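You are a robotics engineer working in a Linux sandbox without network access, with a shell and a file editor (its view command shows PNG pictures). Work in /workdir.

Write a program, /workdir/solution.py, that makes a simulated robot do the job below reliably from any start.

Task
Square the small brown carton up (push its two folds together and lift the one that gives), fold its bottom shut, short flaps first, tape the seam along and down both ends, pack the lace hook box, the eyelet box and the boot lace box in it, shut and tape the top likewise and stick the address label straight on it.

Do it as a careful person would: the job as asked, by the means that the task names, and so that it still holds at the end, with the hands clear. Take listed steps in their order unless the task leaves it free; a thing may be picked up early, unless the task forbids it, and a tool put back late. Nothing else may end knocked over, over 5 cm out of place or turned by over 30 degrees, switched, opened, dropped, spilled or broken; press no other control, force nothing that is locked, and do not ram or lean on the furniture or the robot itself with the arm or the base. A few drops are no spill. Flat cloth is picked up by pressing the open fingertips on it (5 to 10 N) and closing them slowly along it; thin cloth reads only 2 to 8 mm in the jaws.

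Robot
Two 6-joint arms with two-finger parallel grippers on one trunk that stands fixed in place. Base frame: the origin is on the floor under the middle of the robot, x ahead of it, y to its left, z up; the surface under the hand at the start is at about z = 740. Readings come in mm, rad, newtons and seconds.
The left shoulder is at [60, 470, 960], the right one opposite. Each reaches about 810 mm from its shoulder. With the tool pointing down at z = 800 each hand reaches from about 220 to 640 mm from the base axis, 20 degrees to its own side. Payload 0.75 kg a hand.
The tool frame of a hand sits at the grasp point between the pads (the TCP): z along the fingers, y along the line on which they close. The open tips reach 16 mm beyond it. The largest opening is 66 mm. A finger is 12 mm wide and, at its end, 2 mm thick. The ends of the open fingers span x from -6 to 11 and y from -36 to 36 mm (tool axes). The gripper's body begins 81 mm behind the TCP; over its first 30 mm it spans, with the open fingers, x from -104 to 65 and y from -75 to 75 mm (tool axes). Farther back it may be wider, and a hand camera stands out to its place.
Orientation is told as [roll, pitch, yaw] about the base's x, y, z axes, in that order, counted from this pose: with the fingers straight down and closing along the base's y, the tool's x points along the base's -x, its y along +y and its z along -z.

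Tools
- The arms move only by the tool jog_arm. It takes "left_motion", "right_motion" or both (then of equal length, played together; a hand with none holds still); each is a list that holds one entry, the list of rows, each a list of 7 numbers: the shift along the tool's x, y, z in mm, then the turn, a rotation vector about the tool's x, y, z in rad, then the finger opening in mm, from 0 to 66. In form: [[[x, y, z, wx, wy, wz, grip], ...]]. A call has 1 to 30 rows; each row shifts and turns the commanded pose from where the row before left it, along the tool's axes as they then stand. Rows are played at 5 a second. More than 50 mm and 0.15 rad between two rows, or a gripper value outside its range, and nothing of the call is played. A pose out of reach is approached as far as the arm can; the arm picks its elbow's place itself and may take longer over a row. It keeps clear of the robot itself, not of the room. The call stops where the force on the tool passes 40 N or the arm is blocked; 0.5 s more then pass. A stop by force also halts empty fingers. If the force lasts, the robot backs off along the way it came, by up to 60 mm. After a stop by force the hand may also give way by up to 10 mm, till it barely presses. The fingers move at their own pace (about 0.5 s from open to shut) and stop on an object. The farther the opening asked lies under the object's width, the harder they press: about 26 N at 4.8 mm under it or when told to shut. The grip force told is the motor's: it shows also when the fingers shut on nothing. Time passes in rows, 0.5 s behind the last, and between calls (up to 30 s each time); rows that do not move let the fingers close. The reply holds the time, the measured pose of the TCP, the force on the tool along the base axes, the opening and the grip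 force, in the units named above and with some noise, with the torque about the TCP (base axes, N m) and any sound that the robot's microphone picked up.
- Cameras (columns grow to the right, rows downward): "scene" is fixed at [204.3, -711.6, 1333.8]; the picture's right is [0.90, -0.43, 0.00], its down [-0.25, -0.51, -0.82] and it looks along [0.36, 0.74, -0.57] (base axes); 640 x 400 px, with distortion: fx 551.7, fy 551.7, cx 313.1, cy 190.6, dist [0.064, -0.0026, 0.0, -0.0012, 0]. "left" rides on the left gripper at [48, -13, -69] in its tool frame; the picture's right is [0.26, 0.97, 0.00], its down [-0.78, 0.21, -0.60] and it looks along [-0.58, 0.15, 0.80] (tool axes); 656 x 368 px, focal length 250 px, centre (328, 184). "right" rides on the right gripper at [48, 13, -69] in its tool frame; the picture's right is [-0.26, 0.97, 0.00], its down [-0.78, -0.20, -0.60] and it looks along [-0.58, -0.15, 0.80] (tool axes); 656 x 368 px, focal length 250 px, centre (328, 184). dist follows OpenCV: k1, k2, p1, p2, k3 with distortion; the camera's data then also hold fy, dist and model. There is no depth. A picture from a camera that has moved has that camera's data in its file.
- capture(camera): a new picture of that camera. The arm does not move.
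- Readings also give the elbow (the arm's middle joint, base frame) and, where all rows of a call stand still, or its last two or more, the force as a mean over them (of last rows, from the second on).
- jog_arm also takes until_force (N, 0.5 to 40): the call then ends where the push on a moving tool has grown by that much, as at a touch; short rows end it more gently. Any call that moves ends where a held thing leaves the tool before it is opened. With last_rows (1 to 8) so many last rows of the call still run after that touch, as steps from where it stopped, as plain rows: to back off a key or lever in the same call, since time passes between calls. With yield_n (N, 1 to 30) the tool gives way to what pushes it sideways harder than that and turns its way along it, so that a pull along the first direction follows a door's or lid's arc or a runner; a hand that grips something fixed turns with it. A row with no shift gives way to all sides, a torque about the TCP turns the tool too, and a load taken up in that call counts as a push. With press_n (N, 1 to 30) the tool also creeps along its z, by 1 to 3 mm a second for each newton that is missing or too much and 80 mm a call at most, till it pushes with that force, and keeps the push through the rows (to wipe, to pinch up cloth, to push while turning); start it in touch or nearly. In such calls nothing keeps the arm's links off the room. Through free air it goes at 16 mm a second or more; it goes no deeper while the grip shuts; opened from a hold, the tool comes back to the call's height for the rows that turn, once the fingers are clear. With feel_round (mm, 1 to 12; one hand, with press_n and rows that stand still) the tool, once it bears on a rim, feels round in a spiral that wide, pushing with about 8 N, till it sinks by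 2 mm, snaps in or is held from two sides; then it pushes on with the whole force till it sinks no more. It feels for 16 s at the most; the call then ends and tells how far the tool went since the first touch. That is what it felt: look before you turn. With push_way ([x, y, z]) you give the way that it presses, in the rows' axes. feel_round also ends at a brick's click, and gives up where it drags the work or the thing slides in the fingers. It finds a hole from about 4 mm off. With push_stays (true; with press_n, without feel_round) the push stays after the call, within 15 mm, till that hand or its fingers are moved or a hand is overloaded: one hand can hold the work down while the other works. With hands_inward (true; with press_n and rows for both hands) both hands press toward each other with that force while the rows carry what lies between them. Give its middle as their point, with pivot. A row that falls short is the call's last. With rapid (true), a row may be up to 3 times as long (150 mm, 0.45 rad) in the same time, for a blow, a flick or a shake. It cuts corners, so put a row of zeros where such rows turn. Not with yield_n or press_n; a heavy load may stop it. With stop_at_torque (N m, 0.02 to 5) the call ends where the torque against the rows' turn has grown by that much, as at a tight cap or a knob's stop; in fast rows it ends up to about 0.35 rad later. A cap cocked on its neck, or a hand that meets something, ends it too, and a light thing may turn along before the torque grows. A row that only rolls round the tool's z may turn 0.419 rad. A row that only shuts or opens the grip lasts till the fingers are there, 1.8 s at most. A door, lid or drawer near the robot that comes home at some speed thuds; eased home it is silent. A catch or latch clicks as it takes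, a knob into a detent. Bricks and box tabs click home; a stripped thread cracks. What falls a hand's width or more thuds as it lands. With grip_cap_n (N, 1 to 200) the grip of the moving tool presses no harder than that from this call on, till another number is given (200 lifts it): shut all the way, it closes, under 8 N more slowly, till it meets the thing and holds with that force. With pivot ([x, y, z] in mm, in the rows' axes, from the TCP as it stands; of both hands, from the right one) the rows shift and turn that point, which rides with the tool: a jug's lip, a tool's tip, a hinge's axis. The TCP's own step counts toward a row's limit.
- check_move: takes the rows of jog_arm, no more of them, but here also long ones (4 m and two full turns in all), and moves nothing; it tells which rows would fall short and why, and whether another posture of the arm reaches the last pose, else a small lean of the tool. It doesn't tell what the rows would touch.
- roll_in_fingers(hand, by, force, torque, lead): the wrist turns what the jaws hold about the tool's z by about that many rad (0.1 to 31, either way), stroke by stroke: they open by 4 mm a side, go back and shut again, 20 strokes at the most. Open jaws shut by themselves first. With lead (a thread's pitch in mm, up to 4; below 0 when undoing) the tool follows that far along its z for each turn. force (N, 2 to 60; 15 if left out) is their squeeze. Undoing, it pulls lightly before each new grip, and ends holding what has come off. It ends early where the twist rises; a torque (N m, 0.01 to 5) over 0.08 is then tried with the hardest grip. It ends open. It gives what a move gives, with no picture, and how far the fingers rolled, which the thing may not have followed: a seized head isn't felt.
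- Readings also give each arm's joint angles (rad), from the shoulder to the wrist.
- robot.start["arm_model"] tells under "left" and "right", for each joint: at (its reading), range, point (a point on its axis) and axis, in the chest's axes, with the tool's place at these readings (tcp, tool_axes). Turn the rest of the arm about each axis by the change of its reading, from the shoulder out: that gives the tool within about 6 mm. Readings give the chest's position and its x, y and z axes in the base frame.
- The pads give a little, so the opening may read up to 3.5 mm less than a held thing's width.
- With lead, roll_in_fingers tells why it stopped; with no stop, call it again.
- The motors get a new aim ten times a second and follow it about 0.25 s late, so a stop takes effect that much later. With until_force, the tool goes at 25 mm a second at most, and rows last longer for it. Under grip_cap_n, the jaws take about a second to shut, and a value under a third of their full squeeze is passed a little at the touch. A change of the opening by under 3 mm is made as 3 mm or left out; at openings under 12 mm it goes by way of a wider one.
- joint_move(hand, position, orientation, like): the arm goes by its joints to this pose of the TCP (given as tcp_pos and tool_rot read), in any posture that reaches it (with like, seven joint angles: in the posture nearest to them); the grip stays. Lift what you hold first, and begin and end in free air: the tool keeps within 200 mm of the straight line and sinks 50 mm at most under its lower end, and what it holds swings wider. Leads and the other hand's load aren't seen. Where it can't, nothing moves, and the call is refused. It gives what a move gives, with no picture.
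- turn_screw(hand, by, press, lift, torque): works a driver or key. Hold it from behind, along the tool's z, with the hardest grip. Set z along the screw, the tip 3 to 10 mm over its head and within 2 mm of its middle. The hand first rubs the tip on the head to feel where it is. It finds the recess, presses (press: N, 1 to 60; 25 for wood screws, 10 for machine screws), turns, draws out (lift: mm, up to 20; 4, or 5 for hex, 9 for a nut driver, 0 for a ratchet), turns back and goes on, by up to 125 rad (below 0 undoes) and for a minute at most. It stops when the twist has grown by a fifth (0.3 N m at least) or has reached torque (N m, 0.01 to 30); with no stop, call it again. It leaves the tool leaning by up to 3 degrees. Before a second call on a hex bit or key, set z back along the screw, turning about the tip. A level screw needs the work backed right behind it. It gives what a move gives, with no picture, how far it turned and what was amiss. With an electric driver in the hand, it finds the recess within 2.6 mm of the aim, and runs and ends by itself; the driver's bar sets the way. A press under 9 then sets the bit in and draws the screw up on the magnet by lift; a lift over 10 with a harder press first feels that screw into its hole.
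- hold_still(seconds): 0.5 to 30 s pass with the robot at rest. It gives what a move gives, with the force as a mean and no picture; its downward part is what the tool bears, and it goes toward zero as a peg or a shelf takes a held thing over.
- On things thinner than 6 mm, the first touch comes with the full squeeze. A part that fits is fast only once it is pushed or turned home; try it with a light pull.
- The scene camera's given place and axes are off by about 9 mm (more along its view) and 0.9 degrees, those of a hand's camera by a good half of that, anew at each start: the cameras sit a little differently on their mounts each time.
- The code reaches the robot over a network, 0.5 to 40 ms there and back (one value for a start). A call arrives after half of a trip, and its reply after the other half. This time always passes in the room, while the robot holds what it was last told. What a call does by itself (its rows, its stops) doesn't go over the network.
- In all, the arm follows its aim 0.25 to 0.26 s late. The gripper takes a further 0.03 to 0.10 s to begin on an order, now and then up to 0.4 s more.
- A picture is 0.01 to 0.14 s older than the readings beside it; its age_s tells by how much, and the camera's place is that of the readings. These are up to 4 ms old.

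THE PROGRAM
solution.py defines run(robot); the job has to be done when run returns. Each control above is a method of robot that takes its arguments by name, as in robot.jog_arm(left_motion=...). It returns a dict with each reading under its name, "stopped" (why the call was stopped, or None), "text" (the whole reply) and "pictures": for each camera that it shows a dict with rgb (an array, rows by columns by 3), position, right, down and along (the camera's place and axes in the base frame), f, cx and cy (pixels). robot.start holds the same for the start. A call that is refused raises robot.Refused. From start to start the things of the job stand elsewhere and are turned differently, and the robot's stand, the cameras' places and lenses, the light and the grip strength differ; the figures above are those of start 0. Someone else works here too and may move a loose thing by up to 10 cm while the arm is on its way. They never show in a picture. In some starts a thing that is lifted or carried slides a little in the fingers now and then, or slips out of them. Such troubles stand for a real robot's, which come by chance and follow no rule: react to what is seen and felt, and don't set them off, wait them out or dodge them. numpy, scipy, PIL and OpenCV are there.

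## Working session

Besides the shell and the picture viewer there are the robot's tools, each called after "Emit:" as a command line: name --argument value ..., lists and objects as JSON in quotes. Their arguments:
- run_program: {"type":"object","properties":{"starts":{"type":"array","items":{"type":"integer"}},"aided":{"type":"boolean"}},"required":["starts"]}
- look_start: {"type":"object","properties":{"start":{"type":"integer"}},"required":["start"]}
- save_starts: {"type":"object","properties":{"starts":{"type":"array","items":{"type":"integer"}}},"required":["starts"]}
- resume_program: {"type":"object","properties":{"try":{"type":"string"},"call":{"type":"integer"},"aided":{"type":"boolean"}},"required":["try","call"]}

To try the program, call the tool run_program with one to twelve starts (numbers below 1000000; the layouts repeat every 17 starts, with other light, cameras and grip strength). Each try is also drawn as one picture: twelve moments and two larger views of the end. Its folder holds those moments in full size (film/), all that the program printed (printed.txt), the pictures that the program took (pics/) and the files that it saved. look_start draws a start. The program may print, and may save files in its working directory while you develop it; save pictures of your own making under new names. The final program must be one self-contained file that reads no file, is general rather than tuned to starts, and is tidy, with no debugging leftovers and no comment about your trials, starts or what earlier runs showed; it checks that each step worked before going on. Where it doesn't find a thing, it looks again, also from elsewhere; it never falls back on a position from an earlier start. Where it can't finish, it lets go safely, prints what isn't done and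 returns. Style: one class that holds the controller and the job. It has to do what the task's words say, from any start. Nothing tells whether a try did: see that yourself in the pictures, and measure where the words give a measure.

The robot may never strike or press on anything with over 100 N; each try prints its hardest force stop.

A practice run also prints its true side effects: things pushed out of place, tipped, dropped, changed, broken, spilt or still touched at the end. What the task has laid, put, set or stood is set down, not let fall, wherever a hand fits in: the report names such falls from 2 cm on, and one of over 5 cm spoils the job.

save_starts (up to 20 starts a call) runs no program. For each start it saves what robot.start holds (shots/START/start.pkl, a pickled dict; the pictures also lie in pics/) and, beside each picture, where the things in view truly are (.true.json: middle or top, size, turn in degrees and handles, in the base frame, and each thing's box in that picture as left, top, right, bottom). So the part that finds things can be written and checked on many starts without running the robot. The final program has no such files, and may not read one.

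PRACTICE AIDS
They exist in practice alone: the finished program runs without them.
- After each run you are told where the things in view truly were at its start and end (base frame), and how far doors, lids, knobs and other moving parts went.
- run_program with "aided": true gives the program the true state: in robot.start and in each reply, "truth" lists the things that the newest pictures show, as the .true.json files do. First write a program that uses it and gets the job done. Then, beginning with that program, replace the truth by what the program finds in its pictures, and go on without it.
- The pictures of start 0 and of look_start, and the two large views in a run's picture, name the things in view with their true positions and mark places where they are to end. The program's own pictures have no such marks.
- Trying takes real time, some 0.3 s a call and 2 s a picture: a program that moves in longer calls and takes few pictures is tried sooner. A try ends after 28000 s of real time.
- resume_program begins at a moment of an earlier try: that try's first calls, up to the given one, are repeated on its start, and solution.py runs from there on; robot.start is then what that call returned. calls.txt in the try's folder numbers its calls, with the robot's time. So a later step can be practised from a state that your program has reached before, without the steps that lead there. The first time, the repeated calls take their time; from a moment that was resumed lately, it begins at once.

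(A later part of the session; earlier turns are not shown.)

```bash
cd /workdir; cat src/50_square.py
```

```text
    # ----------------------------------------------------------------------------------- squaring and standing up

    def by_lying(self, along, up):
        """A point by the lying carton: from the middle of its lower wall toward its right fold, and over the table."""
        at = self.things['carton'].at
        return np.r_[at[:2], TABLE + up] + along * level(at[2])

    def lower_finger(self, along, up, axes, out):
        """The pose that has the end of the lower finger, this far off the tool's axis, at a point by the carton."""
        return tip_at(self.by_lying(along, up), axes, FINGERTIP - Y * out * np.sign(axes[2, 1]))

    def stop_way(self, heading, dip, roll):
        """How the shut left fingers come to stand on the table, with their upper edge against the left fold."""
        axes = pointing(self.things['carton'].at[2] + heading, dip, roll)
        return [self.lower_finger(along, up, axes, 2.5) for along, up in ((-140, 95), (-114, 12), (-104, 0))]

    def hook(self, roll, angle, out=0, dx=0, dz=0):
        """The pose of the right fingertip at the right fold, or this far out from it, with the carton thus open."""
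        along, up, _ = blend(X, Y, angle) * (2 * SHORT + 1 + out)
        axes = pointing(self.things['carton'].at[2] + 180, 65, roll)
        return self.lower_finger(LONG + along + dx, CARD + up + dz, axes, 20)

    def hook_way(self, roll):
        first = self.things['carton'].at[3]
        return [self.hook(roll, first, 15, 0, 85), self.hook(roll, first, 11)] + [
            self.hook(roll, angle) for angle in np.linspace(first, 133, 6)]

    def squaring_room(self, enough):
        """The least room that hands and carton would have in squaring it and standing it up, where it lies."""
        at, ignore = self.things['carton'].at, ('carton', 'table', *SIDE)
        room = self.leeway('carton', lying_carton(np.r_[at[:3], 133]), False)
        for hand, way, choices, opening in (('right', self.hook_way, ROLLS, 40), ('left', self.stop_way, STOPS, 0),
                                            ('right', self.raising_way, RAISINGS, 52)):
            if room >= enough:
                options = ((choice, way(*choice)) for choice in choices)
                room = min(room, self.choose(hand, options, ignore, opening, enough).room)
        return room

    def roomy_place(self):
        """The nearest place for the flat carton that leaves good room to work, or else as much as there is."""
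        carton = self.things['carton']
        here = carton.at
        places = [np.array([*place, here[3]], float)
                  for place in product(range(340, 480, 15), range(-240, -50, 15), range(-111, -68, 7))]
        places.sort(key=lambda at: np.linalg.norm((at - here) * [1, 1, 3, 0]))
        try:
            for enough in (16, 10, 5, 0):
                for carton.at in places:
                    if self.leeway('carton', lying_carton(carton.at)) > enough and self.squaring_room(enough) >= enough:
                        return carton.at
        finally:
            carton.at = here
        raise RuntimeError('there is no room to square the carton')

    def slide_flat(self):
        """Press on the flat carton with both hands and slide it to where there is room to work on it."""
        carton, goal = self.things['carton'], self.roomy_place()

        def way(hand, heading, dip):
            pose = tip_at(np.array([SHORT + 100 * SIDE[hand], 0, 3 * CARD]), pointing(heading, dip))
            start, end = (absolute((np.r_[at[:2], TABLE], yawed(at[2])), pose) for at in (carton.at, goal))
            return [shifted(start, 80 * Z), start, end, shifted(end, 40 * Z)]

        ways = {}
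        for hand, headings in (('left', (30, 0, 60, 90)), ('right', (120, 90, 150))):
            choices = list(product(headings, (65, 80, 50, 40)))
            ways[hand] = self.reach_for(hand, 'carton', partial(way, hand), choices, 30, ['table'])
        self.move(**{hand: shifted(ways[hand][1], 8 * Z) for hand in SIDE})
        self.move(4, 3, **{hand: (*ways[hand][1], -8 * Z) for hand in SIDE})
        self.move(8, **{hand: (*end, 4 * unit(end[0] - start[0]) - 8 * Z) for hand, (_, start, end, _) in ways.items()})
        self.move(4, 3, **{hand: ways[hand][2] for hand in SIDE})
        carton.at = goal
        self.move(8, **{hand: ways[hand][3] for hand in SIDE})
        self.park('left')
        self.inspect('carton', 'right')

    def break_open(self, roll, height):
        """Push the flat carton's folds together and lift the right one, which gives only if met at its crease."""
        carton, along = self.things['carton'], level(self.things['carton'].at[2])
        stop = self.aim('left')
        self.move(4, 2, right=(*self.hook(roll, 0, 10, 0, -CARD), -8 * Z))
        table = self.miss('right')[2]
        self.move(3, right=self.hook(roll, 0, 8, 0, table + height - CARD))
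        self.settle('right', within=0.5)
        for angle, force in ((0, 6), (0, 22), (17, 22), (35, 10)):
            rise = 0 if angle else height - CARD
            self.move(5, 4, left=(*stop, force * along - 6 * Z),
                      right=(*self.hook(roll, angle, 0, 0, table + rise), -force * along))
            spare = (self.miss('right') - self.miss('left')) @ along
            if (angle, force) == (0, 6):
                carton.at[:2] += np.clip(spare + 1, -8, 8) * along[:2]
            elif spare < -10:
                self.move(5, right=self.hook(roll, angle, 0, 0, 25), left=shifted(stop, 15 * Z))
                return False
        if spare > 7:
            self.move(5, right=(*self.hook(roll, 2, 0, 0, table), -10 * along), left=(*stop, 10 * along))
            self.move(5, right=self.hook(roll, 2, 10, 0, table), left=shifted(stop, -5 * along))
        return spare <= 7

    def square_up(self):
        """Open the flat carton, and lean it over the other way till its creases let it stand square."""
        carton, heights = self.things['carton'], [9.5, 10.5, 8.5, 9.5, 11.5, 7.5, 9.5]
        carton.spread = (12, 12, 5, 20)
        while carton.at[3] < 84:
            if not heights:
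                raise RuntimeError('the carton does not open square')
            for enough in (8, 4, 0):
                if carton.at[3] < 8 and self.squaring_room(enough) < enough:
                    self.slide_flat()
            self.reach_for('left', 'carton', self.stop_way, STOPS, 0, ['table'])
            roll, = self.prepare('right', ((choice, self.hook_way(*choice)) for choice in ROLLS), ('carton', 'table'), 40)
            if self.refresh('carton', [self.snap('right'), self.snap('left')], 'right') < 15:
                self.open_carton(roll, heights.pop(0))
            self.inspect('carton', 'right')

    def open_carton(self, roll, height):
        carton = self.things['carton']
        axes, angle = self.aim('left')[1], carton.at[3]
        self.move(left=self.lower_finger(-114, 12, axes, 2.5), right=self.hook(roll, angle, 11, 0, 8))
        self.settle(*SIDE)
        self.move(4, left=(*self.lower_finger(-112, 0, axes, 2.5), -5 * Z))
        self.move(4, left=self.lower_finger(-104, self.miss('left')[2] - 1, axes, 2.5))
        if angle > 8 or self.break_open(roll, height):
            self.move(5, left=self.aim('left'), right=self.hook(roll, angle if angle > 8 else 35, 0, -8))
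            self.play(right=[self.hook(roll, a, 0, -7) for a in np.linspace(max(angle, 35), 82, 13)])
            self.move(3, right=self.hook(roll, 82, 0, -6, -6))
            carton.at[3] = 90
            self.nudge('left', 15 * unit(Z - axes[:, 2]))
            self.withdraw('left', 190)
            self.play(right=[self.hook(roll, a, 0, -9, -6) for a in np.linspace(82, 130, 13)])
            self.wait(30)
            self.play(right=[self.hook(roll, a, 0, -9, np.interp(a, (70, 100, 130), (12, 0, -6)))
                             for a in range(125, 69, -5)])
            self.nudge('right', 40 * Z)
        else:
            self.withdraw('left')
        self.withdraw('right', 70)
        self.park('left')

    @staticmethod
    def pinch(crease, yaw, pitch, heading=0, aside=0, back=38):
        """The pose of the fingers on a long flap; it rises by this pitch from its crease, toward the carton's right."""
        axes = yawed(yaw - 90) @ spin(1, np.radians(pitch))
        return tip_at(crease + axes @ [-back, aside, 0], axes @ pointing(heading, 0, -90), 3 * X)

    @staticmethod
    def right_crease(spot, rim):
        return np.r_[spot[:2], rim] + (SHORT + CARD / 2) * level(spot[2] - 90)

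    def free_spot(self, spot, shape, *ways):
        """The place near this one at which the standing carton has room, and each (hand, opening, way to it) too."""
        best, found = -np.inf, None
        for shift in SHIFTS:
            at, cost = np.r_[np.add(spot[:2], shift), spot[2], 90, np.zeros(4)], np.hypot(*shift) / 12
            if 10 - cost > best:
                room = min(10, self.leeway('carton', shape(at)) - 5)
                for hand, opening, way in ways:
                    if room - cost > best:
                        room = min(room, self.choose(hand, [(None, way(at))], ('carton', *SIDE), opening).room)
                if room > -3 and room - cost > best:
                    best, found = room - cost, at
        if found is None:
            raise RuntimeError('there is no free place for the carton')
        return found

    def raising_way(self, heading, dip, early, spot=FOLDING_SPOT):
        """How the right hand takes the lying carton by its upper bottom flap and stands it on its top flaps."""
        yaw = self.things['carton'].at[2] + 180
        crease = self.by_lying(0, 2 * SHORT + 1.5 * CARD) + HIGH * level(yaw + 90)
        end = self.right_crease(spot, TABLE + FLAP + 2 * HIGH)
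        rise = 40 * level(yaw - 90) * (1 - early) + early * (end - crease) * [1, 1, 0] + 90 * Z
        swing = [self.pinch(crease + rise * [t, t, np.sin(min(1, 1.6 * t) * np.pi / 2)], yaw, dip + (90 - dip) * t, heading)
                 for t in np.linspace(0, 1, 12)]
        before = shifted(swing[0], 62 * level(yaw + 90) - 3 * Z)
        rest = self.pinch(end, spot[2], 90, heading)
        return [shifted(before, 30 * Z), before, *swing, shifted(rest, 50 * Z), rest]

    def carry_by_flap(self, way):
        """Shut the fingers on a flap at the way's first pose, carry the carton along it and let go."""
        self.move(12, right=way[0])
        self.settle('right')
        if not 1 < self.fingers('right', 0) < 7:
            raise RuntimeError('the fingers missed the flap')
        self.play(right=[pose for a, b in zip(way, way[1:-1]) for pose in between(a, b, 15, 4.5)])
        self.set_down('right', way[-1], 28)
        self.fingers('right', 36)

    def stand_up(self):
        """Stand the squared carton on its top flaps."""
        carton, spot = self.things['carton'], self.free_spot(FOLDING_SPOT, upturned_carton)
        way = self.reach_for('right', 'carton', self.raising_way, [(*choice, spot) for choice in RAISINGS], 52)
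        self.move(right=way[1])
        self.carry_by_flap(way[2:])
        spot[3] = carton.at[3]
        self.stands(upturned_carton, spot, TABLE + FLAP + 2 * HIGH)
        self.nudge('right', -80 * self.aim('right')[1][:, 2])
        self.inspect('carton', 'right', 'left')

    def stands(self, shape, at, rim):
        """Note that the carton now stands with open flaps, whose long creases are at this height."""
        self.add('carton', shape, at, ('card',), ('amber',), (12, 12, 6, 5, 15, 15, 15, 15), range(-30, 150, 10)).rim = rim

    def shift_carton(self, spot):
        """Lift the empty carton by a long flap and stand it on the free place nearest to the spot."""
        carton = self.things['carton']
        spot = self.free_spot(spot, carton.shape)

        def way(heading):
            pitch = 90 - carton.at[4]
            start = self.pinch(self.right_crease(carton.at, carton.rim), carton.at[2], pitch, heading)
            end = self.pinch(self.right_crease(spot, carton.rim), spot[2], pitch, heading)
            return [shifted(start, -85 * start[1][:, 2]), start, shifted(start, 28 * Z), shifted(end, 28 * Z), end]

        self.carry_by_flap(self.reach_for('right', 'carton', way, [(0,), (15,), (-15,)], 36)[1:])
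        carton.at[:3] = spot[:3]
        self.nudge('right', -80 * self.aim('right')[1][:, 2])
        self.inspect('carton', 'right', 'left')
```

```bash
cd /workdir; cat src/60_shut.py
```

```text
    # ---------------------------------------------------------------------------------------------------- flaps

    def by_carton(self, along, across, up=0):
        """A point by the standing carton: from the middle of its upper creases toward its far end, left and up."""
        carton = self.things['carton']
        x, y, yaw, corner = carton.at[:4]
        return np.r_[x, y, carton.rim + up] + along * level(yaw) + across * level(yaw + corner)

    def on_flap(self, flap, angle, radius, axes, aside=0, gap=0):
        """The pose with the fingertips on the outside of a flap (right, far, left, near) that is folded this far."""
        inward = level(self.things['carton'].at[2] + 90 + 90 * flap)
        crease = self.by_carton(*((0, -SHORT), (LONG, 0), (0, SHORT), (-LONG, 0))[flap], -CARD * (flap % 2))
        face = blend(-inward, Z, angle)
        gap += CARD + 5 * abs(axes[:, 0] @ face)
        return tip_at(crease + aside * np.cross(inward, Z) + radius * blend(Z, inward, angle) + gap * face, axes)

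    def pushing(self, flap, angle, dips, roll, aside=0, gap=0):
        """The pose of a hand that folds a flap from behind; it dips more steeply as the flap goes down."""
        axes = pointing(self.things['carton'].at[2] + 90 + 90 * flap, np.interp(angle, (0, 90), dips), roll)
        return self.on_flap(flap, angle, np.interp(angle, (0, 90), (52, 47)), axes, aside, gap)

    def face_flaps(self, pushers, opening):
        """Bring each hand behind its flap; gives for each its pose as a function of the flap's angle."""
        poses = {}
        for hand, (flap, dips, rolls, aside) in pushers.items():
            first = min(self.things['carton'].at[4 + flap], 0)

            def way(roll):
                behind = self.pushing(flap, first, dips, roll, aside, 30)
                return [shifted(behind, 40 * Z), behind] + [self.pushing(flap, a, dips, roll, aside) for a in (0, 50, 100)]

            roll = self.prepare(hand, ((roll, way(roll)) for roll in rolls), ['carton'], opening)
            poses[hand] = partial(self.pushing, flap, dips=dips, roll=roll, aside=aside)
        self.move(**{hand: poses[hand](min(self.things['carton'].at[4 + pushers[hand][0]], 0), gap=12) for hand in poses})
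        self.settle(*poses)
        return poses

    def fold_both(self, poses, left, right):
        """Fold two flaps at once, each from one angle to another."""
        count = int(max(np.ptp(left), np.ptp(right)) / 5) + 2
        self.play(left=[poses['left'](a) for a in np.linspace(*left, count)],
                  right=[poses['right'](a) for a in np.linspace(*right, count)])

    def start_short_flaps(self):
        """Fold both short flaps in at once, since one hand alone would only push the empty carton away."""
        poses = self.face_flaps({'right': (3, (35, 42), (180, 0), 0), 'left': (1, (35, 42), (0, 180), 0)}, 40)
        self.fold_both(poses, (0, 95), (0, 95))
        self.wait(3)
        self.fold_both(poses, (95, 35), (95, 35))
        self.things['carton'].at[[5, 7]] = 50
        for hand in SIDE:
            self.withdraw(hand, 70)
            self.park(hand)
        self.inspect('carton', 'right')
        if min(self.things['carton'].at[[5, 7]]) < 25:
            raise RuntimeError('a short flap still stands')

    def crease_short_flap(self, flap):
        """Fold a short flap in and squeeze it toward its wall, so far that it springs back only to level."""
        carton = self.things['carton']

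        def pose(side, opening, inside, up):
            point = self.by_carton((2 - flap) * (LONG - inside + opening / 2), 20 * side, up - CARD)
            return tip_at(point, pointing(carton.at[2] + 90 * side, 83))

        ways = ((side, [pose(side, *station) for station in [(12, -34, 85), *CREASING]]) for side in (1, -1))
        side = self.prepare('right', ways, ['carton'], 12)
        self.move(right=pose(side, *CREASING[0]))
        self.settle('right')
        for station in CREASING[1:]:
            self.arm['right'].grip = float(station[0])
            self.move(5, right=pose(side, *station))
        self.fingers('right', 19)
        squeeze = self.wait(15)['right_grasp_force']
        self.fingers('right', 66)
        self.nudge('right', 40 * Z, 6)
        self.nudge('right', 90 * Z)
        if squeeze < 1.5:
            raise RuntimeError('the fingers missed the short flap')
        carton.at[4 + flap] = 90

    def crease_short_flaps(self):
        for flap, hands in ((1, ['right']), (3, SIDE)):
            self.crease_short_flap(flap)
            self.inspect('carton', *hands)

    def holding(self, along, across, up, heading, force=0):
        """The pose of the open left fingertips on the shut long flaps."""
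        axes = pointing(self.things['carton'].at[2] - 90 + heading, 35)
        return (*tip_at(self.by_carton(along, across, up), axes, FINGERTIP + 5 * X), -force * Z)

    def shut_long_flaps(self):
        """Fold the long flaps down, and leave the left hand on them with a fingertip on each."""
        carton = self.things['carton']
        poses = self.face_flaps({'right': (0, (45, 55), (180, 0), 10), 'left': (2, (38, 36), (0,), 35)}, 50)
        self.fold_both(poses, (0, 35), (0, 35))
        if max(np.linalg.norm(self.miss(hand)) for hand in SIDE) > 13:
            self.fold_both(poses, (35, -10), (35, -10))
            raise RuntimeError('a long flap catches on a short one')
        for left, right in (((35, 20), (35, 70)), ((20, 15), (70, 100)), ((15, 98), (100, 100))):
            self.fold_both(poses, left, right)
        self.move(8, left=self.holding(-55, 14, 0, -30))
        self.move(5, left=self.holding(-58, -2, 0, -35))
        self.move(5, 4, left=self.holding(-58, -2, 0, -35, 15))
        carton.at[4:8] = 90
        self.withdraw('right', 100)
        views = [self.peek('right', self.by_carton(0, 0, -40), carton.at[2] + 45, 45, 330), self.snap('scene')]
        if not self.recognise('carton', views, carton.at) or min(carton.at[[4, 6]]) < 75:
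            raise RuntimeError('the long flaps are not held shut')

    # --------------------------------------------------------------------------------------------------- taping

    def place_of(self, name):
        at = self.things[name].at
        return np.r_[at[:2], at[3]], yawed(at[2])

    def take_up(self, hand, name, grip, weight=0):
        """Note that the hand now holds a thing; grip is the tool's pose in the thing's axes."""
        arm = self.arm[hand]
        arm.held, arm.grasp = (name, self.things.pop(name)), grip
        thing = arm.held[1]
        points = (dots((thing.bulk or thing.shape)(np.zeros(4))) - grip[0]) @ grip[1]
        points = points[np.linalg.norm(points, axis=1) > 30]
        arm.spheres = np.c_[points, np.full(len(points), 3)][::len(points) // 150 + 1]
        arm.loads = [((GUN_ROLL - grip[0]) @ grip[1], weight * Z)]

    def put_down(self, hand):
        """Note that the hand holds its thing no longer; gives the thing."""
        arm = self.arm[hand]
        (name, thing), arm.held = arm.held, None
        arm.spheres, arm.loads, arm.tip = np.zeros((0, 4)), [], FINGERTIP
        self.things[name] = thing
        return thing

    def gun_way(self, dip):
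        """How the right hand takes the lying gun: so that the handle's end comes to bear under the gripper's body."""
        place = self.place_of('tape gun')
        return [absolute(place, (GUN_GRIP + off, pointing(0, dip))) for off in ([-30, 0, 75], [-18, 0, 10], 0, 90 * Z)]

    def fetch_gun(self):
        _, near, grasp, above = self.reach_for('right', 'tape gun', self.gun_way, [(35,)], 54)
        self.move(right=near)
        self.settle('right')
        self.move(10, right=grasp)
        self.settle('right')
        if not 16 < self.fingers('right', 0) < 28:
            raise RuntimeError("the fingers missed the gun's handle")
        self.take_up('right', 'tape gun', (GUN_GRIP, pointing(0, 35 - GUN_DROOP)), GUN_WEIGHT)
        self.move(12, right=above)

    def gauge_gun(self):
        """See from the rim of the roll how far the gun droops in the fingers."""
        arm, view, pose = self.arm['right'], self.snap('right'), self.pose('right')

        def grasp(at):
            return GUN_GRIP, pointing(0, 35 - at[0])

        def shape(at):
            return placed(GUN_BODY[1:2], *absolute(pose, relative(grasp(at), (np.zeros(3), np.eye(3)))))

        at, support = self.align([view], ('amber', 'red'), shape, [GUN_DROOP], [4], (25, 10, 4))
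        if support < 0.25:
            raise RuntimeError('the gun does not sit right in the fingers')
        arm.grasp = grasp(at)
        arm.tip = (GUN_ROLLER - arm.grasp[0]) @ arm.grasp[1]

    def rolling(self, along, up, pitch, push=0, press=0):
        """The pose that has the gun's roller at this place on the seam's line, with the gun's nose down by pitch."""
        yaw = self.things['carton'].at[2]
        axes = yawed(yaw) @ spin(1, np.radians(pitch)) @ np.c_[X, Z, -Y]
        origin = self.by_carton(along, 0, CARD + up) - axes @ GUN_ROLLER
        return (*absolute((origin, axes), self.arm['right'].grasp), push * level(yaw) - press * Z)

    def run_tape(self):
        """Roll the tape up the far wall, along the seam and down the near wall, and cut it there."""
        def roll(*stations, step=6):
            for station in stations:
                self.move(step, 3, right=self.rolling(*station))

        wall = LONG + CARD + 12
        way = [self.rolling(*station)[:2] for station in ((145, -5, 74), (130, -48, 80), (112, 18, 74), (62, 12, 62),
                                                           (-122, 12, 42), (-wall, -54, 50))]
        self.prepare('right', [(None, way)], ['carton', 'left'])
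        self.gauge_gun()
        self.move(12, right=self.rolling(135, -48, 80))
        self.settle('right')
        self.heard = ''
        roll((wall, -48, 80, -12), step=4)
        self.wait(2)
        roll((wall, 0, 78, -12), (112, 18, 74), (95, 16, 70), (92, 12, 68, 0, 20), (62, 12, 62, 0, 20))
        if 'rip' not in self.heard:
            raise RuntimeError('the tape did not stick')
        for station in ((-64, 0, 14, -35), (-68, 68, 19, -35), (-40, 70, 25, 0), (0, 55, 20, 0)):
            self.move(12, left=self.holding(*station))
        self.move(6, left=self.holding(0, 55, 0, 0, 10))
        roll((-20, 12, 55, 0, 20), (-92, 12, 46, 0, 20), step=8)
        roll((-95, 12, 46), (-122, 12, 42), (-122, -8, 42), (-wall, -12, 42, 10), (-wall, -50, 42, 10))
        for pitch in (50, 58, 66):
            if 'snap' not in self.heard:
                roll((-wall, -54, pitch, 8), step=5)
        cut = 'snap' in self.heard
        roll((-135, -54, 55), (-135, 45, 55), step=12)
        self.move(6, left=self.holding(0, 55, 12, 0))
        self.withdraw('left')
        if not cut:
            raise RuntimeError('the tape was not cut')

    def return_gun(self):
        """Lay the gun down where it was taken from."""
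        arm = self.arm['right']
        at = arm.held[1].at
        rest = absolute((np.r_[at[:2], at[3]], yawed(at[2])), arm.grasp)
        self.prepare('right', [(None, [shifted(rest, 90 * Z), shifted(rest, 15 * Z)])], ['table'])
        self.move(right=shifted(rest, 15 * Z))
        self.settle('right')
        self.move(4, right=rest)
        self.put_down('right')
        self.fingers('right', 54)
        self.move(10, right=shifted(rest, yawed(at[2]) @ [-18, 0, 10]))
        self.move(right=shifted(rest, yawed(at[2]) @ [-30, 0, 85]))

    def shut_and_tape(self):
        carton = self.things['carton']
        if min(carton.at[[5, 7]]) < 75:
            self.crease_short_flaps()
        self.inspect('tape gun', 'right', dip=70, distance=330)
        self.shut_long_flaps()
        self.fetch_gun()
        self.run_tape()
        self.return_gun()
        self.park('left')
        self.inspect('carton', 'right', 'left', dip=35)
        if min(carton.at[[4, 6]]) < 75:
            raise RuntimeError('the tape does not keep the flaps shut')

    # ---------------------------------------------------------------------------------------------- turning over

    def clamping(self, hand, spot, part, lift, gap=0, force=0):
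        """The pose of a hand on its long wall, when this part of the carton's half turn to the spot is done."""
        at = self.things['carton'].at
        yaw = at[2] + (spot[2] - at[2]) * part - 12 * np.sin(np.pi * part)
        inward = level(yaw + 90 * SIDE[hand])
        turned = turn(180 * part * level(yaw - 90))
        low = (brick((-LONG - CARD, 0, -FLAP - 36), (LONG + CARD, 0, 68.5)) @ (turned @ yawed(yaw)).T)[:, 2].min()
        middle = np.r_[at[:2] + (spot[:2] - at[:2]) * part, TABLE - low + lift]
        if hand == 'left':
            axes = pointing(yaw - 90, 10)
        else:
            axes = frame(blend(inward, -turned[:, 2], 10 - 20 * part), turned[:, 2])
        return (*tip_at(middle - inward * (SHORT + CARD + gap + 5 * abs(axes[:, 0] @ inward)), axes), force * inward)

    def turning_way(self, hand, spot):
        beside = self.clamping(hand, spot, 0, 0, 25)
        turning = [self.clamping(hand, spot, part, 22) for part in np.linspace(0, 1, 9)]
        return [shifted(beside, 60 * Z), beside, *turning, self.clamping(hand, spot, 1, 0, 20)]

    def turn_over(self):
        """Clamp the carton between both hands and turn it end over end; the shut left fingers are its pivot."""
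        ways = [(hand, opening, partial(self.turning_way, hand)) for hand, opening in (('right', 56), ('left', 0))]
        spot = self.free_spot(TURNED_SPOT, upright_carton, *ways)

        def both(*where):
            return {hand: self.clamping(hand, spot, *where) for hand in SIDE}

        for hand, opening, way in ways:
            self.prepare(hand, [(None, way(spot))], ['carton'], opening)
        self.move(**both(0, 0, 25))
        self.settle(*SIDE)
        self.move(8, **both(0, 0, 1))
        self.move(8, 4, **both(0, 0, 0, 18))
        self.move(5, **both(0, 22, 0, 18))
        self.play(**{hand: [self.clamping(hand, spot, t, 22, 0, 18) for t in np.linspace(0, 1, 46)] for hand in SIDE})
        self.move(4, **both(1, -1, 0, 18))
        self.move(4, 3, **both(1, -1))
        self.move(10, **both(1, 0, 20))
        self.stands(upright_carton, spot, TABLE + CARD + 2 * HIGH - 1)
        for hand in SIDE:
            self.nudge(hand, 130 * Z)
        self.inspect('carton', 'right', 'left')
```

```bash
cd /workdir; cat src/70_pack.py; cat dev/j3.py dev/harness.py dev/b.sh dev/lg.sh dev/pre.py dev/t6.py dev/mock.py
```

```text
    # -------------------------------------------------------------------------------------------------- packing

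    def grasp_of(self, name, heading, dip, beyond, depth):
        """The tool's pose in a box's own axes, for a grasp across its width and this far beyond its middle."""
        return level(heading) * beyond + Z * (GOODS[name][1][2] - depth), pointing(heading, dip)

    def picking_way(self, name, *grasp):
        pose = absolute(self.place_of(name), self.grasp_of(name, *grasp))
        return [shifted(pose, 85 * Z), shifted(pose, 25 * Z), pose]

    def pick(self, hand, name, grasps):
        """Lift one of the goods with the best of these grasps."""
        _, over, grasp = self.reach_for(hand, name, partial(self.picking_way, name), grasps, 66)
        self.move(**{hand: over})
        self.settle(hand)
        self.move(8, **{hand: grasp})
        self.settle(hand)
        if not -6 < self.fingers(hand, 0) - GOODS[name][1][1] < 3:
            raise RuntimeError(f'the fingers missed the {name}')
        self.take_up(hand, name, relative(self.place_of(name), grasp))
        self.nudge(hand, 70 * Z, 15)

    def packing_grasps(self, name):
        return [(heading, *STOWAGE[name].grasp, -4) for heading in (0, 180)]

    def within_reach(self, name, enough):
        options = ((None, self.picking_way(name, *grasp)) for grasp in self.packing_grasps(name))
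        return self.choose('right', options, (name, *SIDE), 66, enough).room >= enough

    def pass_on(self, name):
        """With the left hand, put one of the goods down where the right hand can take it."""
        thing, grasps = self.things[name], [(heading, dip, 0, 2) for dip in (70, 55) for heading in (0, 180)]
        here, spots = thing.at, product(range(260, 540, 20), range(-60, 120, 20), (0, -30, 30))
        for x, y, yaw in sorted(spots, key=lambda spot: abs(spot[1] + 20) + abs(spot[2]) / 2 + abs(spot[0] - 300) / 8):
            thing.at = np.array([x, y, yaw, TABLE], float)
            if self.leeway(name, thing.shape(thing.at)) > 22 and self.within_reach(name, 12):
                fit = [grasp for grasp in grasps
                       if self.choose('left', [(None, self.picking_way(name, *grasp))], (name, *SIDE), 66).room > 10]
                if fit:
                    break
        else:
            thing.at = here
            raise RuntimeError(f'there is no place to pass the {name} on')
        there, thing.at = self.place_of(name), here
        self.pick('left', name, fit)
        rest = absolute(there, self.arm['left'].grasp)
        self.prepare('left', [(None, [shifted(rest, 70 * Z), shifted(rest, 20 * Z)])])
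        self.move(left=shifted(rest, 10 * Z))
        self.settle('left')
        self.move(4, left=shifted(rest, -Z))
        self.put_down('left').at = np.array([x, y, yaw, TABLE], float)
        self.fingers('left', 66)
        self.nudge('left', 90 * Z)
        self.park('left')

    def pack(self, name):
        """Set one of the goods in the carton; it leans outward on the way, so that the hand clears the flaps."""
        carton, stow, (_, width, height) = self.things['carton'], STOWAGE[name], GOODS[name][1]
        self.inspect('carton', 'right', dip=65)
        if not self.within_reach(name, 6):
            self.pass_on(name)
        self.pick('right', name, self.packing_grasps(name))
        grasp = self.arm['right'].grasp
        ahead = bearing(grasp[1][:, 2])

        def pose(side, share, z, lean=0):
            axes = turn(lean * level(carton.at[2] + 90)) @ yawed(carton.at[2] + 90 * side - ahead)
            middle = np.r_[self.by_carton(stow.along * share, stow.across * side * (share + 1) / 2)[:2], z + height / 2]
            return absolute((middle - axes[:, 2] * height / 2, axes), grasp)

        def way(side):
            floor = carton.rim - stow.depth
            return [pose(side, 0.3, carton.rim + FLAP + 25), pose(side, 0.3, carton.rim + 25),
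                    pose(side, 1, max(floor + 14, carton.rim - 35), stow.lean), pose(side, 1, floor + 3, stow.lean)]

        over, mouth, inside, rest = way(self.prepare('right', ((side, way(side)) for side in (1, -1)), ['carton', 'table']))
        self.settle('right')
        self.move(15, right=mouth)
        self.move(10, right=inside)
        self.settle('right')
        self.move(5, right=rest)
        thing = self.put_down('right')
        thing.at = np.r_[self.by_carton(stow.along, stow.across)[:2], carton.at[2] + 90, carton.rim - stow.depth]
        self.fingers('right', width + 10)
        for station in (inside, mouth, over):
            self.move(12, right=station)
        if not self.recognise(name, [self.peek('right', self.by_carton(0, 0, -60), carton.at[2], 85, 300)], thing.at):
            raise RuntimeError(f'the {name} is not in the carton')
        del self.things[name]

    # ------------------------------------------------------------------------------------------------ labelling

    @staticmethod
    def label_grasp(heading, dip, roll):
        """The tool's pose in the label's axes: aslant on the end that overhangs the feeder, jaws above each other."""
        return tip_at(np.array([11 - LABEL[0] / 2, -22 * np.sign(heading), 0]), pointing(heading, dip, roll))

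    def label_way(self, *grasp):
        place, pose = self.place_of('label'), self.label_grasp(*grasp)
        back = -40 * level(grasp[0])
        return [absolute(place, shifted(pose, off)) for off in (back + 60 * Z, back, 0, [-15, 0, 15], [-50, 0, 60])]

    def on_top(self, end, pose, along=0, up=0):
        """A pose that is told in the axes of a label in the middle of the carton's top, pointing to this end."""
        axes = yawed(self.things['carton'].at[2] + end)
        return absolute((self.by_carton(0, 0, CARD + up) + axes @ [along, -6, 0], axes), pose)

    def dabbing(self, end, along, across, up, heading, dip):
        return self.on_top(end, tip_at(np.array([along, across, up]), pointing(heading, dip), FINGERTIP + 5 * X))

    def stick_label(self):
        """Draw the label off its feeder, lay it on the top, and have the other hand press it before letting go."""
        plans = []
        for hand, end in (('left', 180), ('right', 0)):
            for grasp in LABEL_GRASPS:
                laying = [self.on_top(end, self.label_grasp(*grasp), *at) for at in ((16, 110), (0, 9))]
                room = min(self.choose(hand, [(None, self.label_way(*grasp))], ('label', *SIDE), 30).room,
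                           self.choose(hand, [(None, laying)], ('carton', *SIDE), 10).room)
                plans.append((min(room, 12), -len(plans), hand, end, grasp))
        _, _, hand, end, grasp = max(plans)
        helper, held = other(hand), self.label_grasp(*grasp)
        _, before, at, loose, clear = self.reach_for(hand, 'label', self.label_way, [grasp], 30)
        self.move(**{hand: before})
        self.settle(hand)
        self.move(8, **{hand: at})
        self.settle(hand)
        self.fingers(hand, 0)
        self.move(5, **{hand: loose})
        self.move(8, **{hand: clear})
        self.nudge(hand, 90 * Z, 15)
        hanging = (dots([brick((-50, -38, -80), (57, 38, 0))]) - held[0]) @ held[1]
        self.arm[hand].spheres = np.c_[hanging, np.full(len(hanging), 3)]
        self.prepare(hand, [(None, [self.on_top(end, held, 16, 115)])])
        self.arm[hand].spheres = np.zeros((0, 4))
        self.settle(hand)
        for along, up in ((16, 75), (16, 60), (8, 40), (2, 20), (0, 9)):
            self.move(5, **{hand: self.on_top(end, held, along, up)})
        options = (((-90, dip), [self.dabbing(end, *at, -90, dip) for at in ((12, 16, 60), (12, 16, 0))])
                   for dip in ((60, 50) if helper == 'right' else (40, 35)))
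        stance = self.prepare(helper, options, ['carton'], 56)
        self.dab(helper, end, 12, 16, stance)
        self.fingers(hand, 10)
        self.nudge(hand, -42 * unit(self.aim(hand)[1][:, 2] * [1, 1, 0]), 3)
        self.withdraw(hand)
        self.park(hand)
        for along, across in product((-20, 0, 20), (-16, 6, 28)):
            self.move(6, **{helper: self.dabbing(end, along, across, 14, *stance)})
            self.dab(helper, end, along, across, stance)
        self.nudge(helper, 15 * Z, 5)
        self.withdraw(helper)

    def dab(self, hand, end, along, across, stance):
        self.move(8, **{hand: self.dabbing(end, along, across, 3, *stance)})
        self.move(4, 3, **{hand: (*self.dabbing(end, along, across, 0, *stance), -14 * Z)})
STOP = os.environ.get('X', None) or open('/workdir/tmp/stop').read().strip()
def steps(s):
    return [('survey', s.survey), ('square', s.square_up), ('stand', s.stand_up), ('short', s.start_short_flaps), ('crease1', s.crease_short_flaps), ('shift1', lambda: s.shift_carton(BOTTOM_SPOT)),
         ('tape1', s.shut_and_tape), ('turn', s.turn_over), ('shift2', lambda: s.shift_carton(TOP_SPOT))] + [
        ('pack%d' % i, partial(s.pack, n)) for i, n in enumerate(GOODS)] + [('crease2', s.crease_short_flaps), ('tape2', s.shut_and_tape), ('label', s.stick_label)]
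def key(r): return '%.1f_%.0f_%.0f' % (r['time'], r['left_tcp_pos'][0] * 10, r['right_tcp_pos'][1] * 10)
def job(s):
    S = steps(s); names = [n for n, _ in S]; first = 0
    if s.robot.start['time'] > 1:
        f = min(glob.glob('/workdir/tmp/ck/*.pkl'), key=lambda f: np.abs(np.array(os.path.basename(f).split('_')[:3], float) - np.array(key(s.robot.start).split('_'), float)) @ [1, 1, 1] - os.path.getmtime(f) * 1e-7)
        s.load(f); first = names.index(f[:-4].split('_')[-1]) + 1; s.log('LOADED', f)
    for name, fn in S[first:]:
        s.stage = name; s.log('=====', name); fn(); s.wait(0.5); s.save('/workdir/tmp/ck/' + key(s.reply) + '_' + name)
        if name == STOP: break


# ======================================================================== dev harness
import sys, pickle, time, traceback, marshal, types, glob, os, json
np.set_printoptions(precision=1, suppress=True, linewidth=220)
class Spy:
    def __init__(y, robot, s): y.r = robot; y.s = s
    def __getattr__(y, k): return getattr(y.r, k)
    def capture(y, camera):
        y.got = r = y.r.capture(camera=camera); y.s.n += 1; y.s.take(r); return r
class Dev(CartonPacker):
    def __init__(s, robot):
        s.n = 0; s.T = {}; s.shots = []; s.trace = []; s.out = open('log.txt', 'w', buffering=1); s.t0 = time.time()
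        super().__init__(Spy(robot, s)); s.take(robot.start)
    def log(s, *a): print(f"[{s.n} {s.reply['time']:.0f}s]", *a, file=s.out)
    def take(s, r):
        s.fresh = {t['name'].replace('small brown carton ', ''): t for t in r.get('truth', [])}; s.T.update(s.fresh)
    def call(s, control, **k):
        s.n += 1
        r = super().call(control, **k); s.take(r)
        ex = [x for x in r['text'].split('\n') if not x.startswith(('left_', 'right_', 'chest', 'time', 'right joints', 'left joints', 'stops so far', 'Stops so far'))]
        if ex and control != 'capture': s.log('  !!', control, [x[:200] for x in ex], np.array(r['left_force']), np.array(r['right_force']))
        return r
    def snap(s, camera):
        v = super().snap(camera); r = s.reply; v.index = len(s.shots)
        s.shots.append(dict(n=s.n, cam=camera, reply={k: x for k, x in r.items() if k not in ('pictures', 'truth')}, T=dict(s.T), fresh=list(s.fresh),
            nominal=s.nominal, pic={k: x for k, x in s.robot.got['pictures'][camera].items() if k != 'rgb'}, mount=dict(s.mount), off={h: s.arm[h].offset for h in SIDE},
            things={k: t.at.copy() for k, t in s.things.items()}, stage=getattr(s, 'stage', '')))
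        return v
    def name_of(s, thing): return next((k for k, t in s.things.items() if t is thing), str(thing.colours))
    def measure(s, views, thing, guess):
        at, sup = super().measure(views, thing, guess)
        s.log('  measure', s.name_of(thing), [v.index for v in views], 'from', np.array(guess), 'to', at, f'sup {sup:.2f} sh {s.share(views, thing.colours, thing.shape(at)):.2f}', s.true_of(thing)); return at, sup
    def true_of(s, thing):
        k = {'card': 'small brown carton', 'blue': 'lace hook box', 'yellow': 'eyelet box', 'green': 'boot lace box', 'white': 'address label', 'red': 'red tape gun'}[thing.colours[0]]
        if s.name_of(thing) == 'board': k = 'goods board'
        t = s.T.get(k)
        if not t: return ''
        if k == 'small brown carton' and 'left wall' in s.T:
            W = s.T['left wall']['now']; fl = {k.replace(' flap', '').replace(' bottom', 'B').replace(' top', 'T'): round(v['now']) for k, v in s.T.items() if 'flap' in k and abs(v['now']) > 2}
            c = np.array(t['centre'], float)
            if c[2] > 770:
                sg = 1 if c[2] > 830 else -1; u = level(t['yaw']); v = np.cross(Z, u) * sg; c = c + v * 1.75 + blend(u, v, W) * 70
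            return f"TRUE {c} {t['yaw']} tilt {t['tilt']} W {W} {fl}"
        return f"TRUE {t['centre']} {t['yaw']} tilt {t['tilt']}"
    def align(s, views, colours, shape, guess, *a):
        at, sup = super().align(views, colours, shape, guess, *a)
        if len(guess) < 3: s.log('  align', [v.index for v in views], at, f'sup {sup:.2f}', s.T.get('red tape gun', {}).get('centre'))
        return at, sup
    def calibrate(s, views):
        sup = super().calibrate(views); s.log('calibrate', f'{sup:.2f}', s.things['carton'].at, s.true_of(s.things['carton']), {h: np.degrees(a.offset) for h, a in s.arm.items()}, s.mount); return sup
    def choose(s, hand, options, *a, **k):
        t = time.time(); seen = []; b = super().choose(hand, ((seen.append(o) or o) for o in options), *a, **k)
        if sys._getframe(1).f_code.co_name == 'prepare' and b.room < 5: s.log('  WHY', [why(s, hand, p, *a[:2]) for c, p in seen[:8]])
        if sys._getframe(1).f_code.co_name == 'prepare' and (b.room < 5 or getattr(b, 'choice', 0) is not None): s.log('  choose', hand, getattr(b, 'choice', None), f'room {b.room:.0f}', np.degrees(getattr(b, 'start', 0)).round(), f'{time.time() - t:.1f}s')
        return b
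    def follow(s, paths, pushes=None):
        try: super().follow(paths, pushes)
        finally:
            for h in paths:
                a = s.arm[h]; s.trace.append(dict(h=h, n=s.n, who=sys._getframe(1).f_code.co_name, cmd=inverse(h, [a.command], np.sign(a.goal[4]))[0], q=s.read_joints(h), sense=a.sense, push=a.push, held=bool(a.loads), F=s.reply[h + '_force'], adrift=a.adrift, rows=len(paths[h]), last=np.diff(np.array(paths[h])[-3:], axis=0)))
            f = sys._getframe(1)
            while f.f_code.co_name in ('play', 'move', 'nudge', 'follow', 'roll', 'fold_both', 'dab'): f = f.f_back
            if f.f_code.co_name not in ('sweep', 'withdraw'):
                out = ''
                for h in SIDE:
                    a = s.arm[h]
                    if h in paths or a.push.any():
                        p, R = s.pose(h); out += f" {h[0].upper()} tip{(p + R @ a.tip).round(1)} m{s.miss(h)} F{np.array(s.reply[h + '_force']).round()}" + (f" w{s.width(h)} g{s.reply[h + '_grasp_force']}" if abs(s.width(h) - a.grip) > 0.5 else '')
                if s.arm['right'].held and s.arm['right'].held[0] == 'tape gun' and 'red tape gun' in s.fresh and 'carton' in s.things: out += s.roller()
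                c = s.things.get('carton'); tr = s.true_of(c) if c else ''
                s.log(f'   .{f.f_code.co_name}:{f.f_lineno}', out.replace('[ ', '[').replace('  ', ' ').replace('. ', ' ').replace('.]', ']'), tr if tr != getattr(s, 'tr', '') else ''); s.tr = tr
    def wait(s, seconds):
        r = super().wait(seconds)
        if seconds > 1: s.log('   .wait', r['left_width'], r['right_width'], r['right_grasp_force'], s.true_of(s.things['carton']))
        return r
    def roller(s):
        g = s.T['red tape gun']; c = np.array(g['centre'], float); d = np.array(g['handles'][0]) - c; G0 = s.pose('right')[1] @ s.arm['right'].grasp[1].T
        def f(w):
            G = turn(w) @ G0; y = np.radians(g['yaw'])
            return np.r_[(G @ [-93.4, -17.5, 0] - d) / .5, (np.degrees(np.arccos(G[2, 2])) - g['tilt']) / .3, (G[1, 0] * np.cos(y) - G[0, 0] * np.sin(y)) / (.005 * np.hypot(G[0, 0], G[1, 0]) + 1e-3)]
        w = least_squares(f, np.zeros(3)).x; G = turn(w) @ G0; t = s.T['small brown carton']; u = level(t['yaw']); v = np.cross(Z, u) * (1 if t['centre'][2] > 830 else -1)
        m = np.array(t['centre'], float) + v * 1.75 + blend(u, v, s.T['left wall']['now']) * 70 + Z * 53.5; far = u * np.sign(u @ level(s.things['carton'].at[2])); B = np.c_[far, np.cross(Z, far), Z]
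        return f" ROLLER{(c + G @ GUN_ROLLER - m) @ B} turned{w @ G0} axle{np.degrees(G[:, 2] @ B)[[0, 2]]}"
    def err(s, h, tag=''):
        s.log('  ', tag, h, 'at', s.pose(h)[0], 'miss', s.miss(h), 'F', np.array(s.reply[h + '_force']), 'w', s.width(h))
    def save(s, name):
        import copy
        d = {k: v for k, v in s.__dict__.items() if k not in ('robot', 'reply', 'trace', 'shots', 'out', 't0')}
        d['things'] = {k: (t.colours, t.at, {a: b for a, b in vars(t).items() if a not in ('colours', 'at', 'shape', 'bulk')}, pack_fn(t.shape), pack_fn(t.bulk)) for k, t in s.things.items()}
        pickle.dump(d, open(name + '.pkl', 'wb')); s.log('SAVED', name, 'call', s.n)
    def load(s, path):
        d = pickle.load(open(path, 'rb')); T = dict(s.T)
        d['things'] = {k: Record(colours=c, at=at, shape=unpack_fn(a), bulk=unpack_fn(b), **rest) for k, (c, at, rest, a, b) in d['things'].items()}
        s.__dict__.update(d); s.T.update(T)
    def dump(s): pickle.dump(s.shots, open('shots.pkl', 'wb')); pickle.dump(s.trace, open('trace.pkl', 'wb'))
def pack_fn(f):
    if f is None: return None
    return f.__closure__[0].cell_contents if f.__closure__ else f.__name__
def unpack_fn(x): return None if x is None else globals()[x] if isinstance(x, str) else resting(x)
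def run(robot):
    s = Dev(robot)
    try: job(s)
    except Exception: s.log('EXC', traceback.format_exc()[-1500:]); print('EXC', traceback.format_exc()[-120:])
    finally: s.log('END real', round(time.time() - s.t0)); s.dump()
def why(s,hand,poses,ignore=(),opening=None):
    way=poses[:1]+[p for a,b in zip(poses,poses[1:]) for p in between(a,b)]; ob=s.obstacles(ignore); out=[]
    names=['table','base','mast','leaflet','wall']['table' in ignore:]+[n for n,t in s.things.items() if n not in ignore for _ in (t.bulk or t.shape)(t.at)]
    for bend in (1,-1):
        q=inverse(hand,way,bend)
        if not np.isfinite(q).all(): return 'far@%d/%d'%(np.isnan(q).any(1).argmax(),len(q))
        P,r=s.spheres(hand,q,s.arm[hand].grip if opening is None else opening); T={}
        for k,n in enumerate(names):
            g=gaps(P[:,2:],[b[k:k+1] for b in ob.boxes])-r[2:]; T[f'{n}#{k}/s{g.min(0).argmin()+2}']=g.min(1)
        for h,(p,pr) in ob.arms.items():
            if h!=hand: T['arm']=(np.linalg.norm(P[:,:,None]-p[:,None],axis=3)-r[:,None]-pr).min((1,2))
        d=np.linalg.norm(P[:,10:,None]-P[:,None,:7],axis=3)-r[10:,None]-r[:7]; T[f'self/s{d.min((0,2)).argmin()+10}']=d.min((1,2))
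        m=np.minimum(q-JOINT_LOW,JOINT_HIGH-q); T[f'joint{m.min(0).argmin()}']=300*m.min(1)-8; st=np.linalg.norm(P[:,9]-shoulder(hand),axis=1); T['near']=st-125; T['far']=2*(602-st); T['straight']=200*np.abs(q[:,4])-25
        k=min(T,key=lambda k:T[k].min()); out.append((T[k].min(),f'{k}@{T[k].argmin()}/{len(q)}'))
    return max(out)[1]
#!/bin/bash
# build a dev solution: src + harness + job file
cd /workdir; cat src/[1-8]*.py dev/harness.py "$@" > solution.py; python3 -c "import ast;ast.parse(open('solution.py').read())"
#!/bin/bash
# condensed log of a run: lg.sh RUN [from-pattern] [to-pattern]
f=$(ls -d /workdir/runs/$1*|head -1)/log.txt
awk -v a="${2:-.}" -v b="${3:-ZZZ}" '$0~a{p=1} p{print} p&&$0~b{exit}' $f | grep -v -E "\.settle|SAVED|LOADED|^ |^$" | sed -E 's/ +/ /g; s/\[ /[/g; s/\. / /g; s/\.\]/]/g; s/ \]/]/g; s/tilt 0 //; s/ 0\.0s$//; s/ [0-9]+s\]/]/; s/'"'"'//g' | cut -c1-${W:-230}
# run the remaining steps in the mock from a checkpoint: pre.py CKPT-pattern
exec(open('/workdir/dev/mock.py').read()); exec(open('/workdir/dev/j3.py').read())
s=Mock(5); f=max(glob.glob('/workdir/tmp/ck/*%s*'%sys.argv[1]),key=os.path.getmtime); s.load(f); s.rooms=[]
for a in s.arm.values(): a.offset=np.zeros(6)
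s.call('x'); S=steps(s); names=[n for n,_ in S]
try:
    for name,fn in S[names.index(f[:-4].split('_')[-1])+1:]:
        fn(); print(name,*s.rooms,end=' | '); s.rooms=[]
        if name in sys.argv[2:]: break
except Exception as e: print(name,*s.rooms,traceback.format_exc()[-600:])
exec(open('/workdir/dev/mock.py').read())
for i in map(int,sys.argv[1:]) if sys.argv[1:] else range(17):
    s=Mock(i); t=time.time(); c=s.things['carton']; a0=c.at.copy()
    try:
        s.square_up(); s.rooms.append(f'drag{(c.at-a0)[:2].round()}')
        s.stand_up(); s.start_short_flaps(); s.crease_short_flaps(); s.shift_carton(BOTTOM_SPOT); s.rooms.append(f"B{(s.things['carton'].at[:2]-BOTTOM_SPOT[:2]).round()}"); s.shut_and_tape(); s.turn_over(); s.shift_carton(TOP_SPOT)
        for n in GOODS: s.pack(n)
        s.shut_and_tape(); s.stick_label(); r='ok'
    except Exception as e:
        r=str(e)+' @'+'>'.join(f.name for f in traceback.extract_tb(e.__traceback__)[1:4]) if isinstance(e,RuntimeError) else traceback.format_exc()[-700:]
    print(i,r,*s.rooms,f"{s.reply['time']:.0f}s cpu{time.time()-t:.0f}",flush=True)
# kinematic stand-in for the robot: follows rows exactly, pictures are not real
import pickle,sys,os,numpy as np,glob
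os.makedirs('/workdir/tmp/mock',exist_ok=True); os.chdir('/workdir/tmp/mock')
src=''.join(open(f).read() for f in sorted(glob.glob('/workdir/src/[1-8]*.py'))+['/workdir/dev/harness.py']); open('/workdir/tmp/src.py','w').write(src)
exec(compile(src,'/workdir/tmp/src.py','exec'),globals())
sys.path.insert(0,'/workdir/dev'); from lay import L
GUN={0:(494,-461,18),1:(461,-486,11),2:(503,-582,-22),3:(447,-604,14),4:(402,-541,23),5:(472,-548,-10),6:(474,-525,-26),7:(470,-480,0),8:(476,-513,5),9:(497,-546,-19),10:(470,-530,0),11:(470,-500,0),12:(498,-529,0),13:(453,-481,3),14:(441,-512,3),15:(470,-547,-18),16:(452,-581,-11)}
FEED={5:(486,167,-101),7:(540,200,-90),16:(540,200,-90)}
class Robot:
    class Refused(Exception): pass
    def __init__(r,i): r.start=pickle.load(open(f'/workdir/shots/{i}/start.pkl','rb')); r.t=0
class Mock(Dev):
    def __init__(s,i):
        super().__init__(Robot(i)); T=L[i]; s.out=open(f'log{i}.txt','w',buffering=1); s.nominal['scene']=(s.robot.start['pictures']['scene']['position'],None); s.rooms=[]
        c=T['small brown carton']; s.add('carton',lying_carton,(*c['centre'][:2],c['yaw'],2),('card',))
        for n,(col,size) in GOODS.items(): s.add(n,resting([block(size)]),(*T[n]['centre'][:2],wrap(T[n]['yaw']+90,180),749),(col,))
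        b=T['goods board']['centre'][:2] if 'goods board' in T else T['eyelet box']['centre'][:2]
        s.add('board',resting([block(BOARD)]),(*b,s.things['eyelet box'].at[2],TABLE),('card',))
        f=(*T['label feeder']['centre'][:2],T['label feeder']['yaw']) if 'label feeder' in T else FEED[i]; y=f[2]+90
        s.add('label',resting([block(LABEL)]),(*(np.r_[f[:2],0]-25*level(y))[:2],y,815),('white',),bulk=resting([block(LABEL), block(FEEDER, 25) - Z * FEEDER[2]]))
        s.add('tape gun',resting(GUN_BODY[:2]),(*GUN[i],769),('red',),bulk=resting(GUN_BODY))
        for h in SIDE: s.park(h)
    def call(s,control,**k):
        s.n+=1; r=dict(s.reply); r['time']+=0.5+0.2*max([len(v[0]) for a,v in k.items() if a.endswith('motion')]+[0])+k.get('seconds',0)
        for h,a in s.arm.items():
            p,R=forward(h,a.goal); r[h+'_tcp_pos']=p; r[h+'_tool_rot']=Rotation.from_matrix(R@DOWN).as_euler('xyz'); r[h+'_joint angles']=np.insert(a.goal,2,0); r[h+'_width']=a.grip
        s.heard='rip snap'; r['right_grasp_force']=5; s.reply=r; return r
    def snap(s,c): return None
    def measure(s,views,thing,guess): return np.array(guess,float),1
    def align(s,v,c,sh,guess,*a): return np.array(guess,float),1
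    def share(s,*a): return 1
    def fingers(s,h,o):
        super().fingers(h,o); f=sys._getframe(1)
        return o or {'carry_by_flap':3,'fetch_gun':21,'pick':GOODS.get(f.f_locals.get('name'),(0,(0,0)))[1][1]}.get(f.f_code.co_name,0)
    def prepare(s,hand,options,ignore=(),opening=None,enough=12):
        f=sys._getframe(1); f=f.f_back if f.f_code.co_name=='reach_for' else f
        seen=[]; b=s.choose(hand,((seen.append(o) or o) for o in options),ignore,opening,enough)
        if b.room<6: s.rooms.append(f"{f.f_code.co_name}:{hand[0]}{b.room:.0f}({why(s,hand,next((p for c,p in seen if c is getattr(b,'choice',0)),seen[0][1]),ignore,opening)})")
        if b.room==-np.inf: raise RuntimeError('unreachable '+f.f_code.co_name+hand)
        s.travel(hand,b.start,opening); return b.choice
    def play(s,**poses):
        try: super().play(**poses)
        except RuntimeError:
            for h,w in poses.items():
                P=inverse(h,w,np.sign(s.arm[h].goal[4])); s.log(h,np.degrees(s.arm[h].goal),'\n',np.degrees(P).round()[::max(1,len(P)//6)],np.degrees(P[-1]),w[-1][0],np.linalg.norm(w[-1][0]-200*w[-1][1][:,2]-shoulder(h)))
            raise
```

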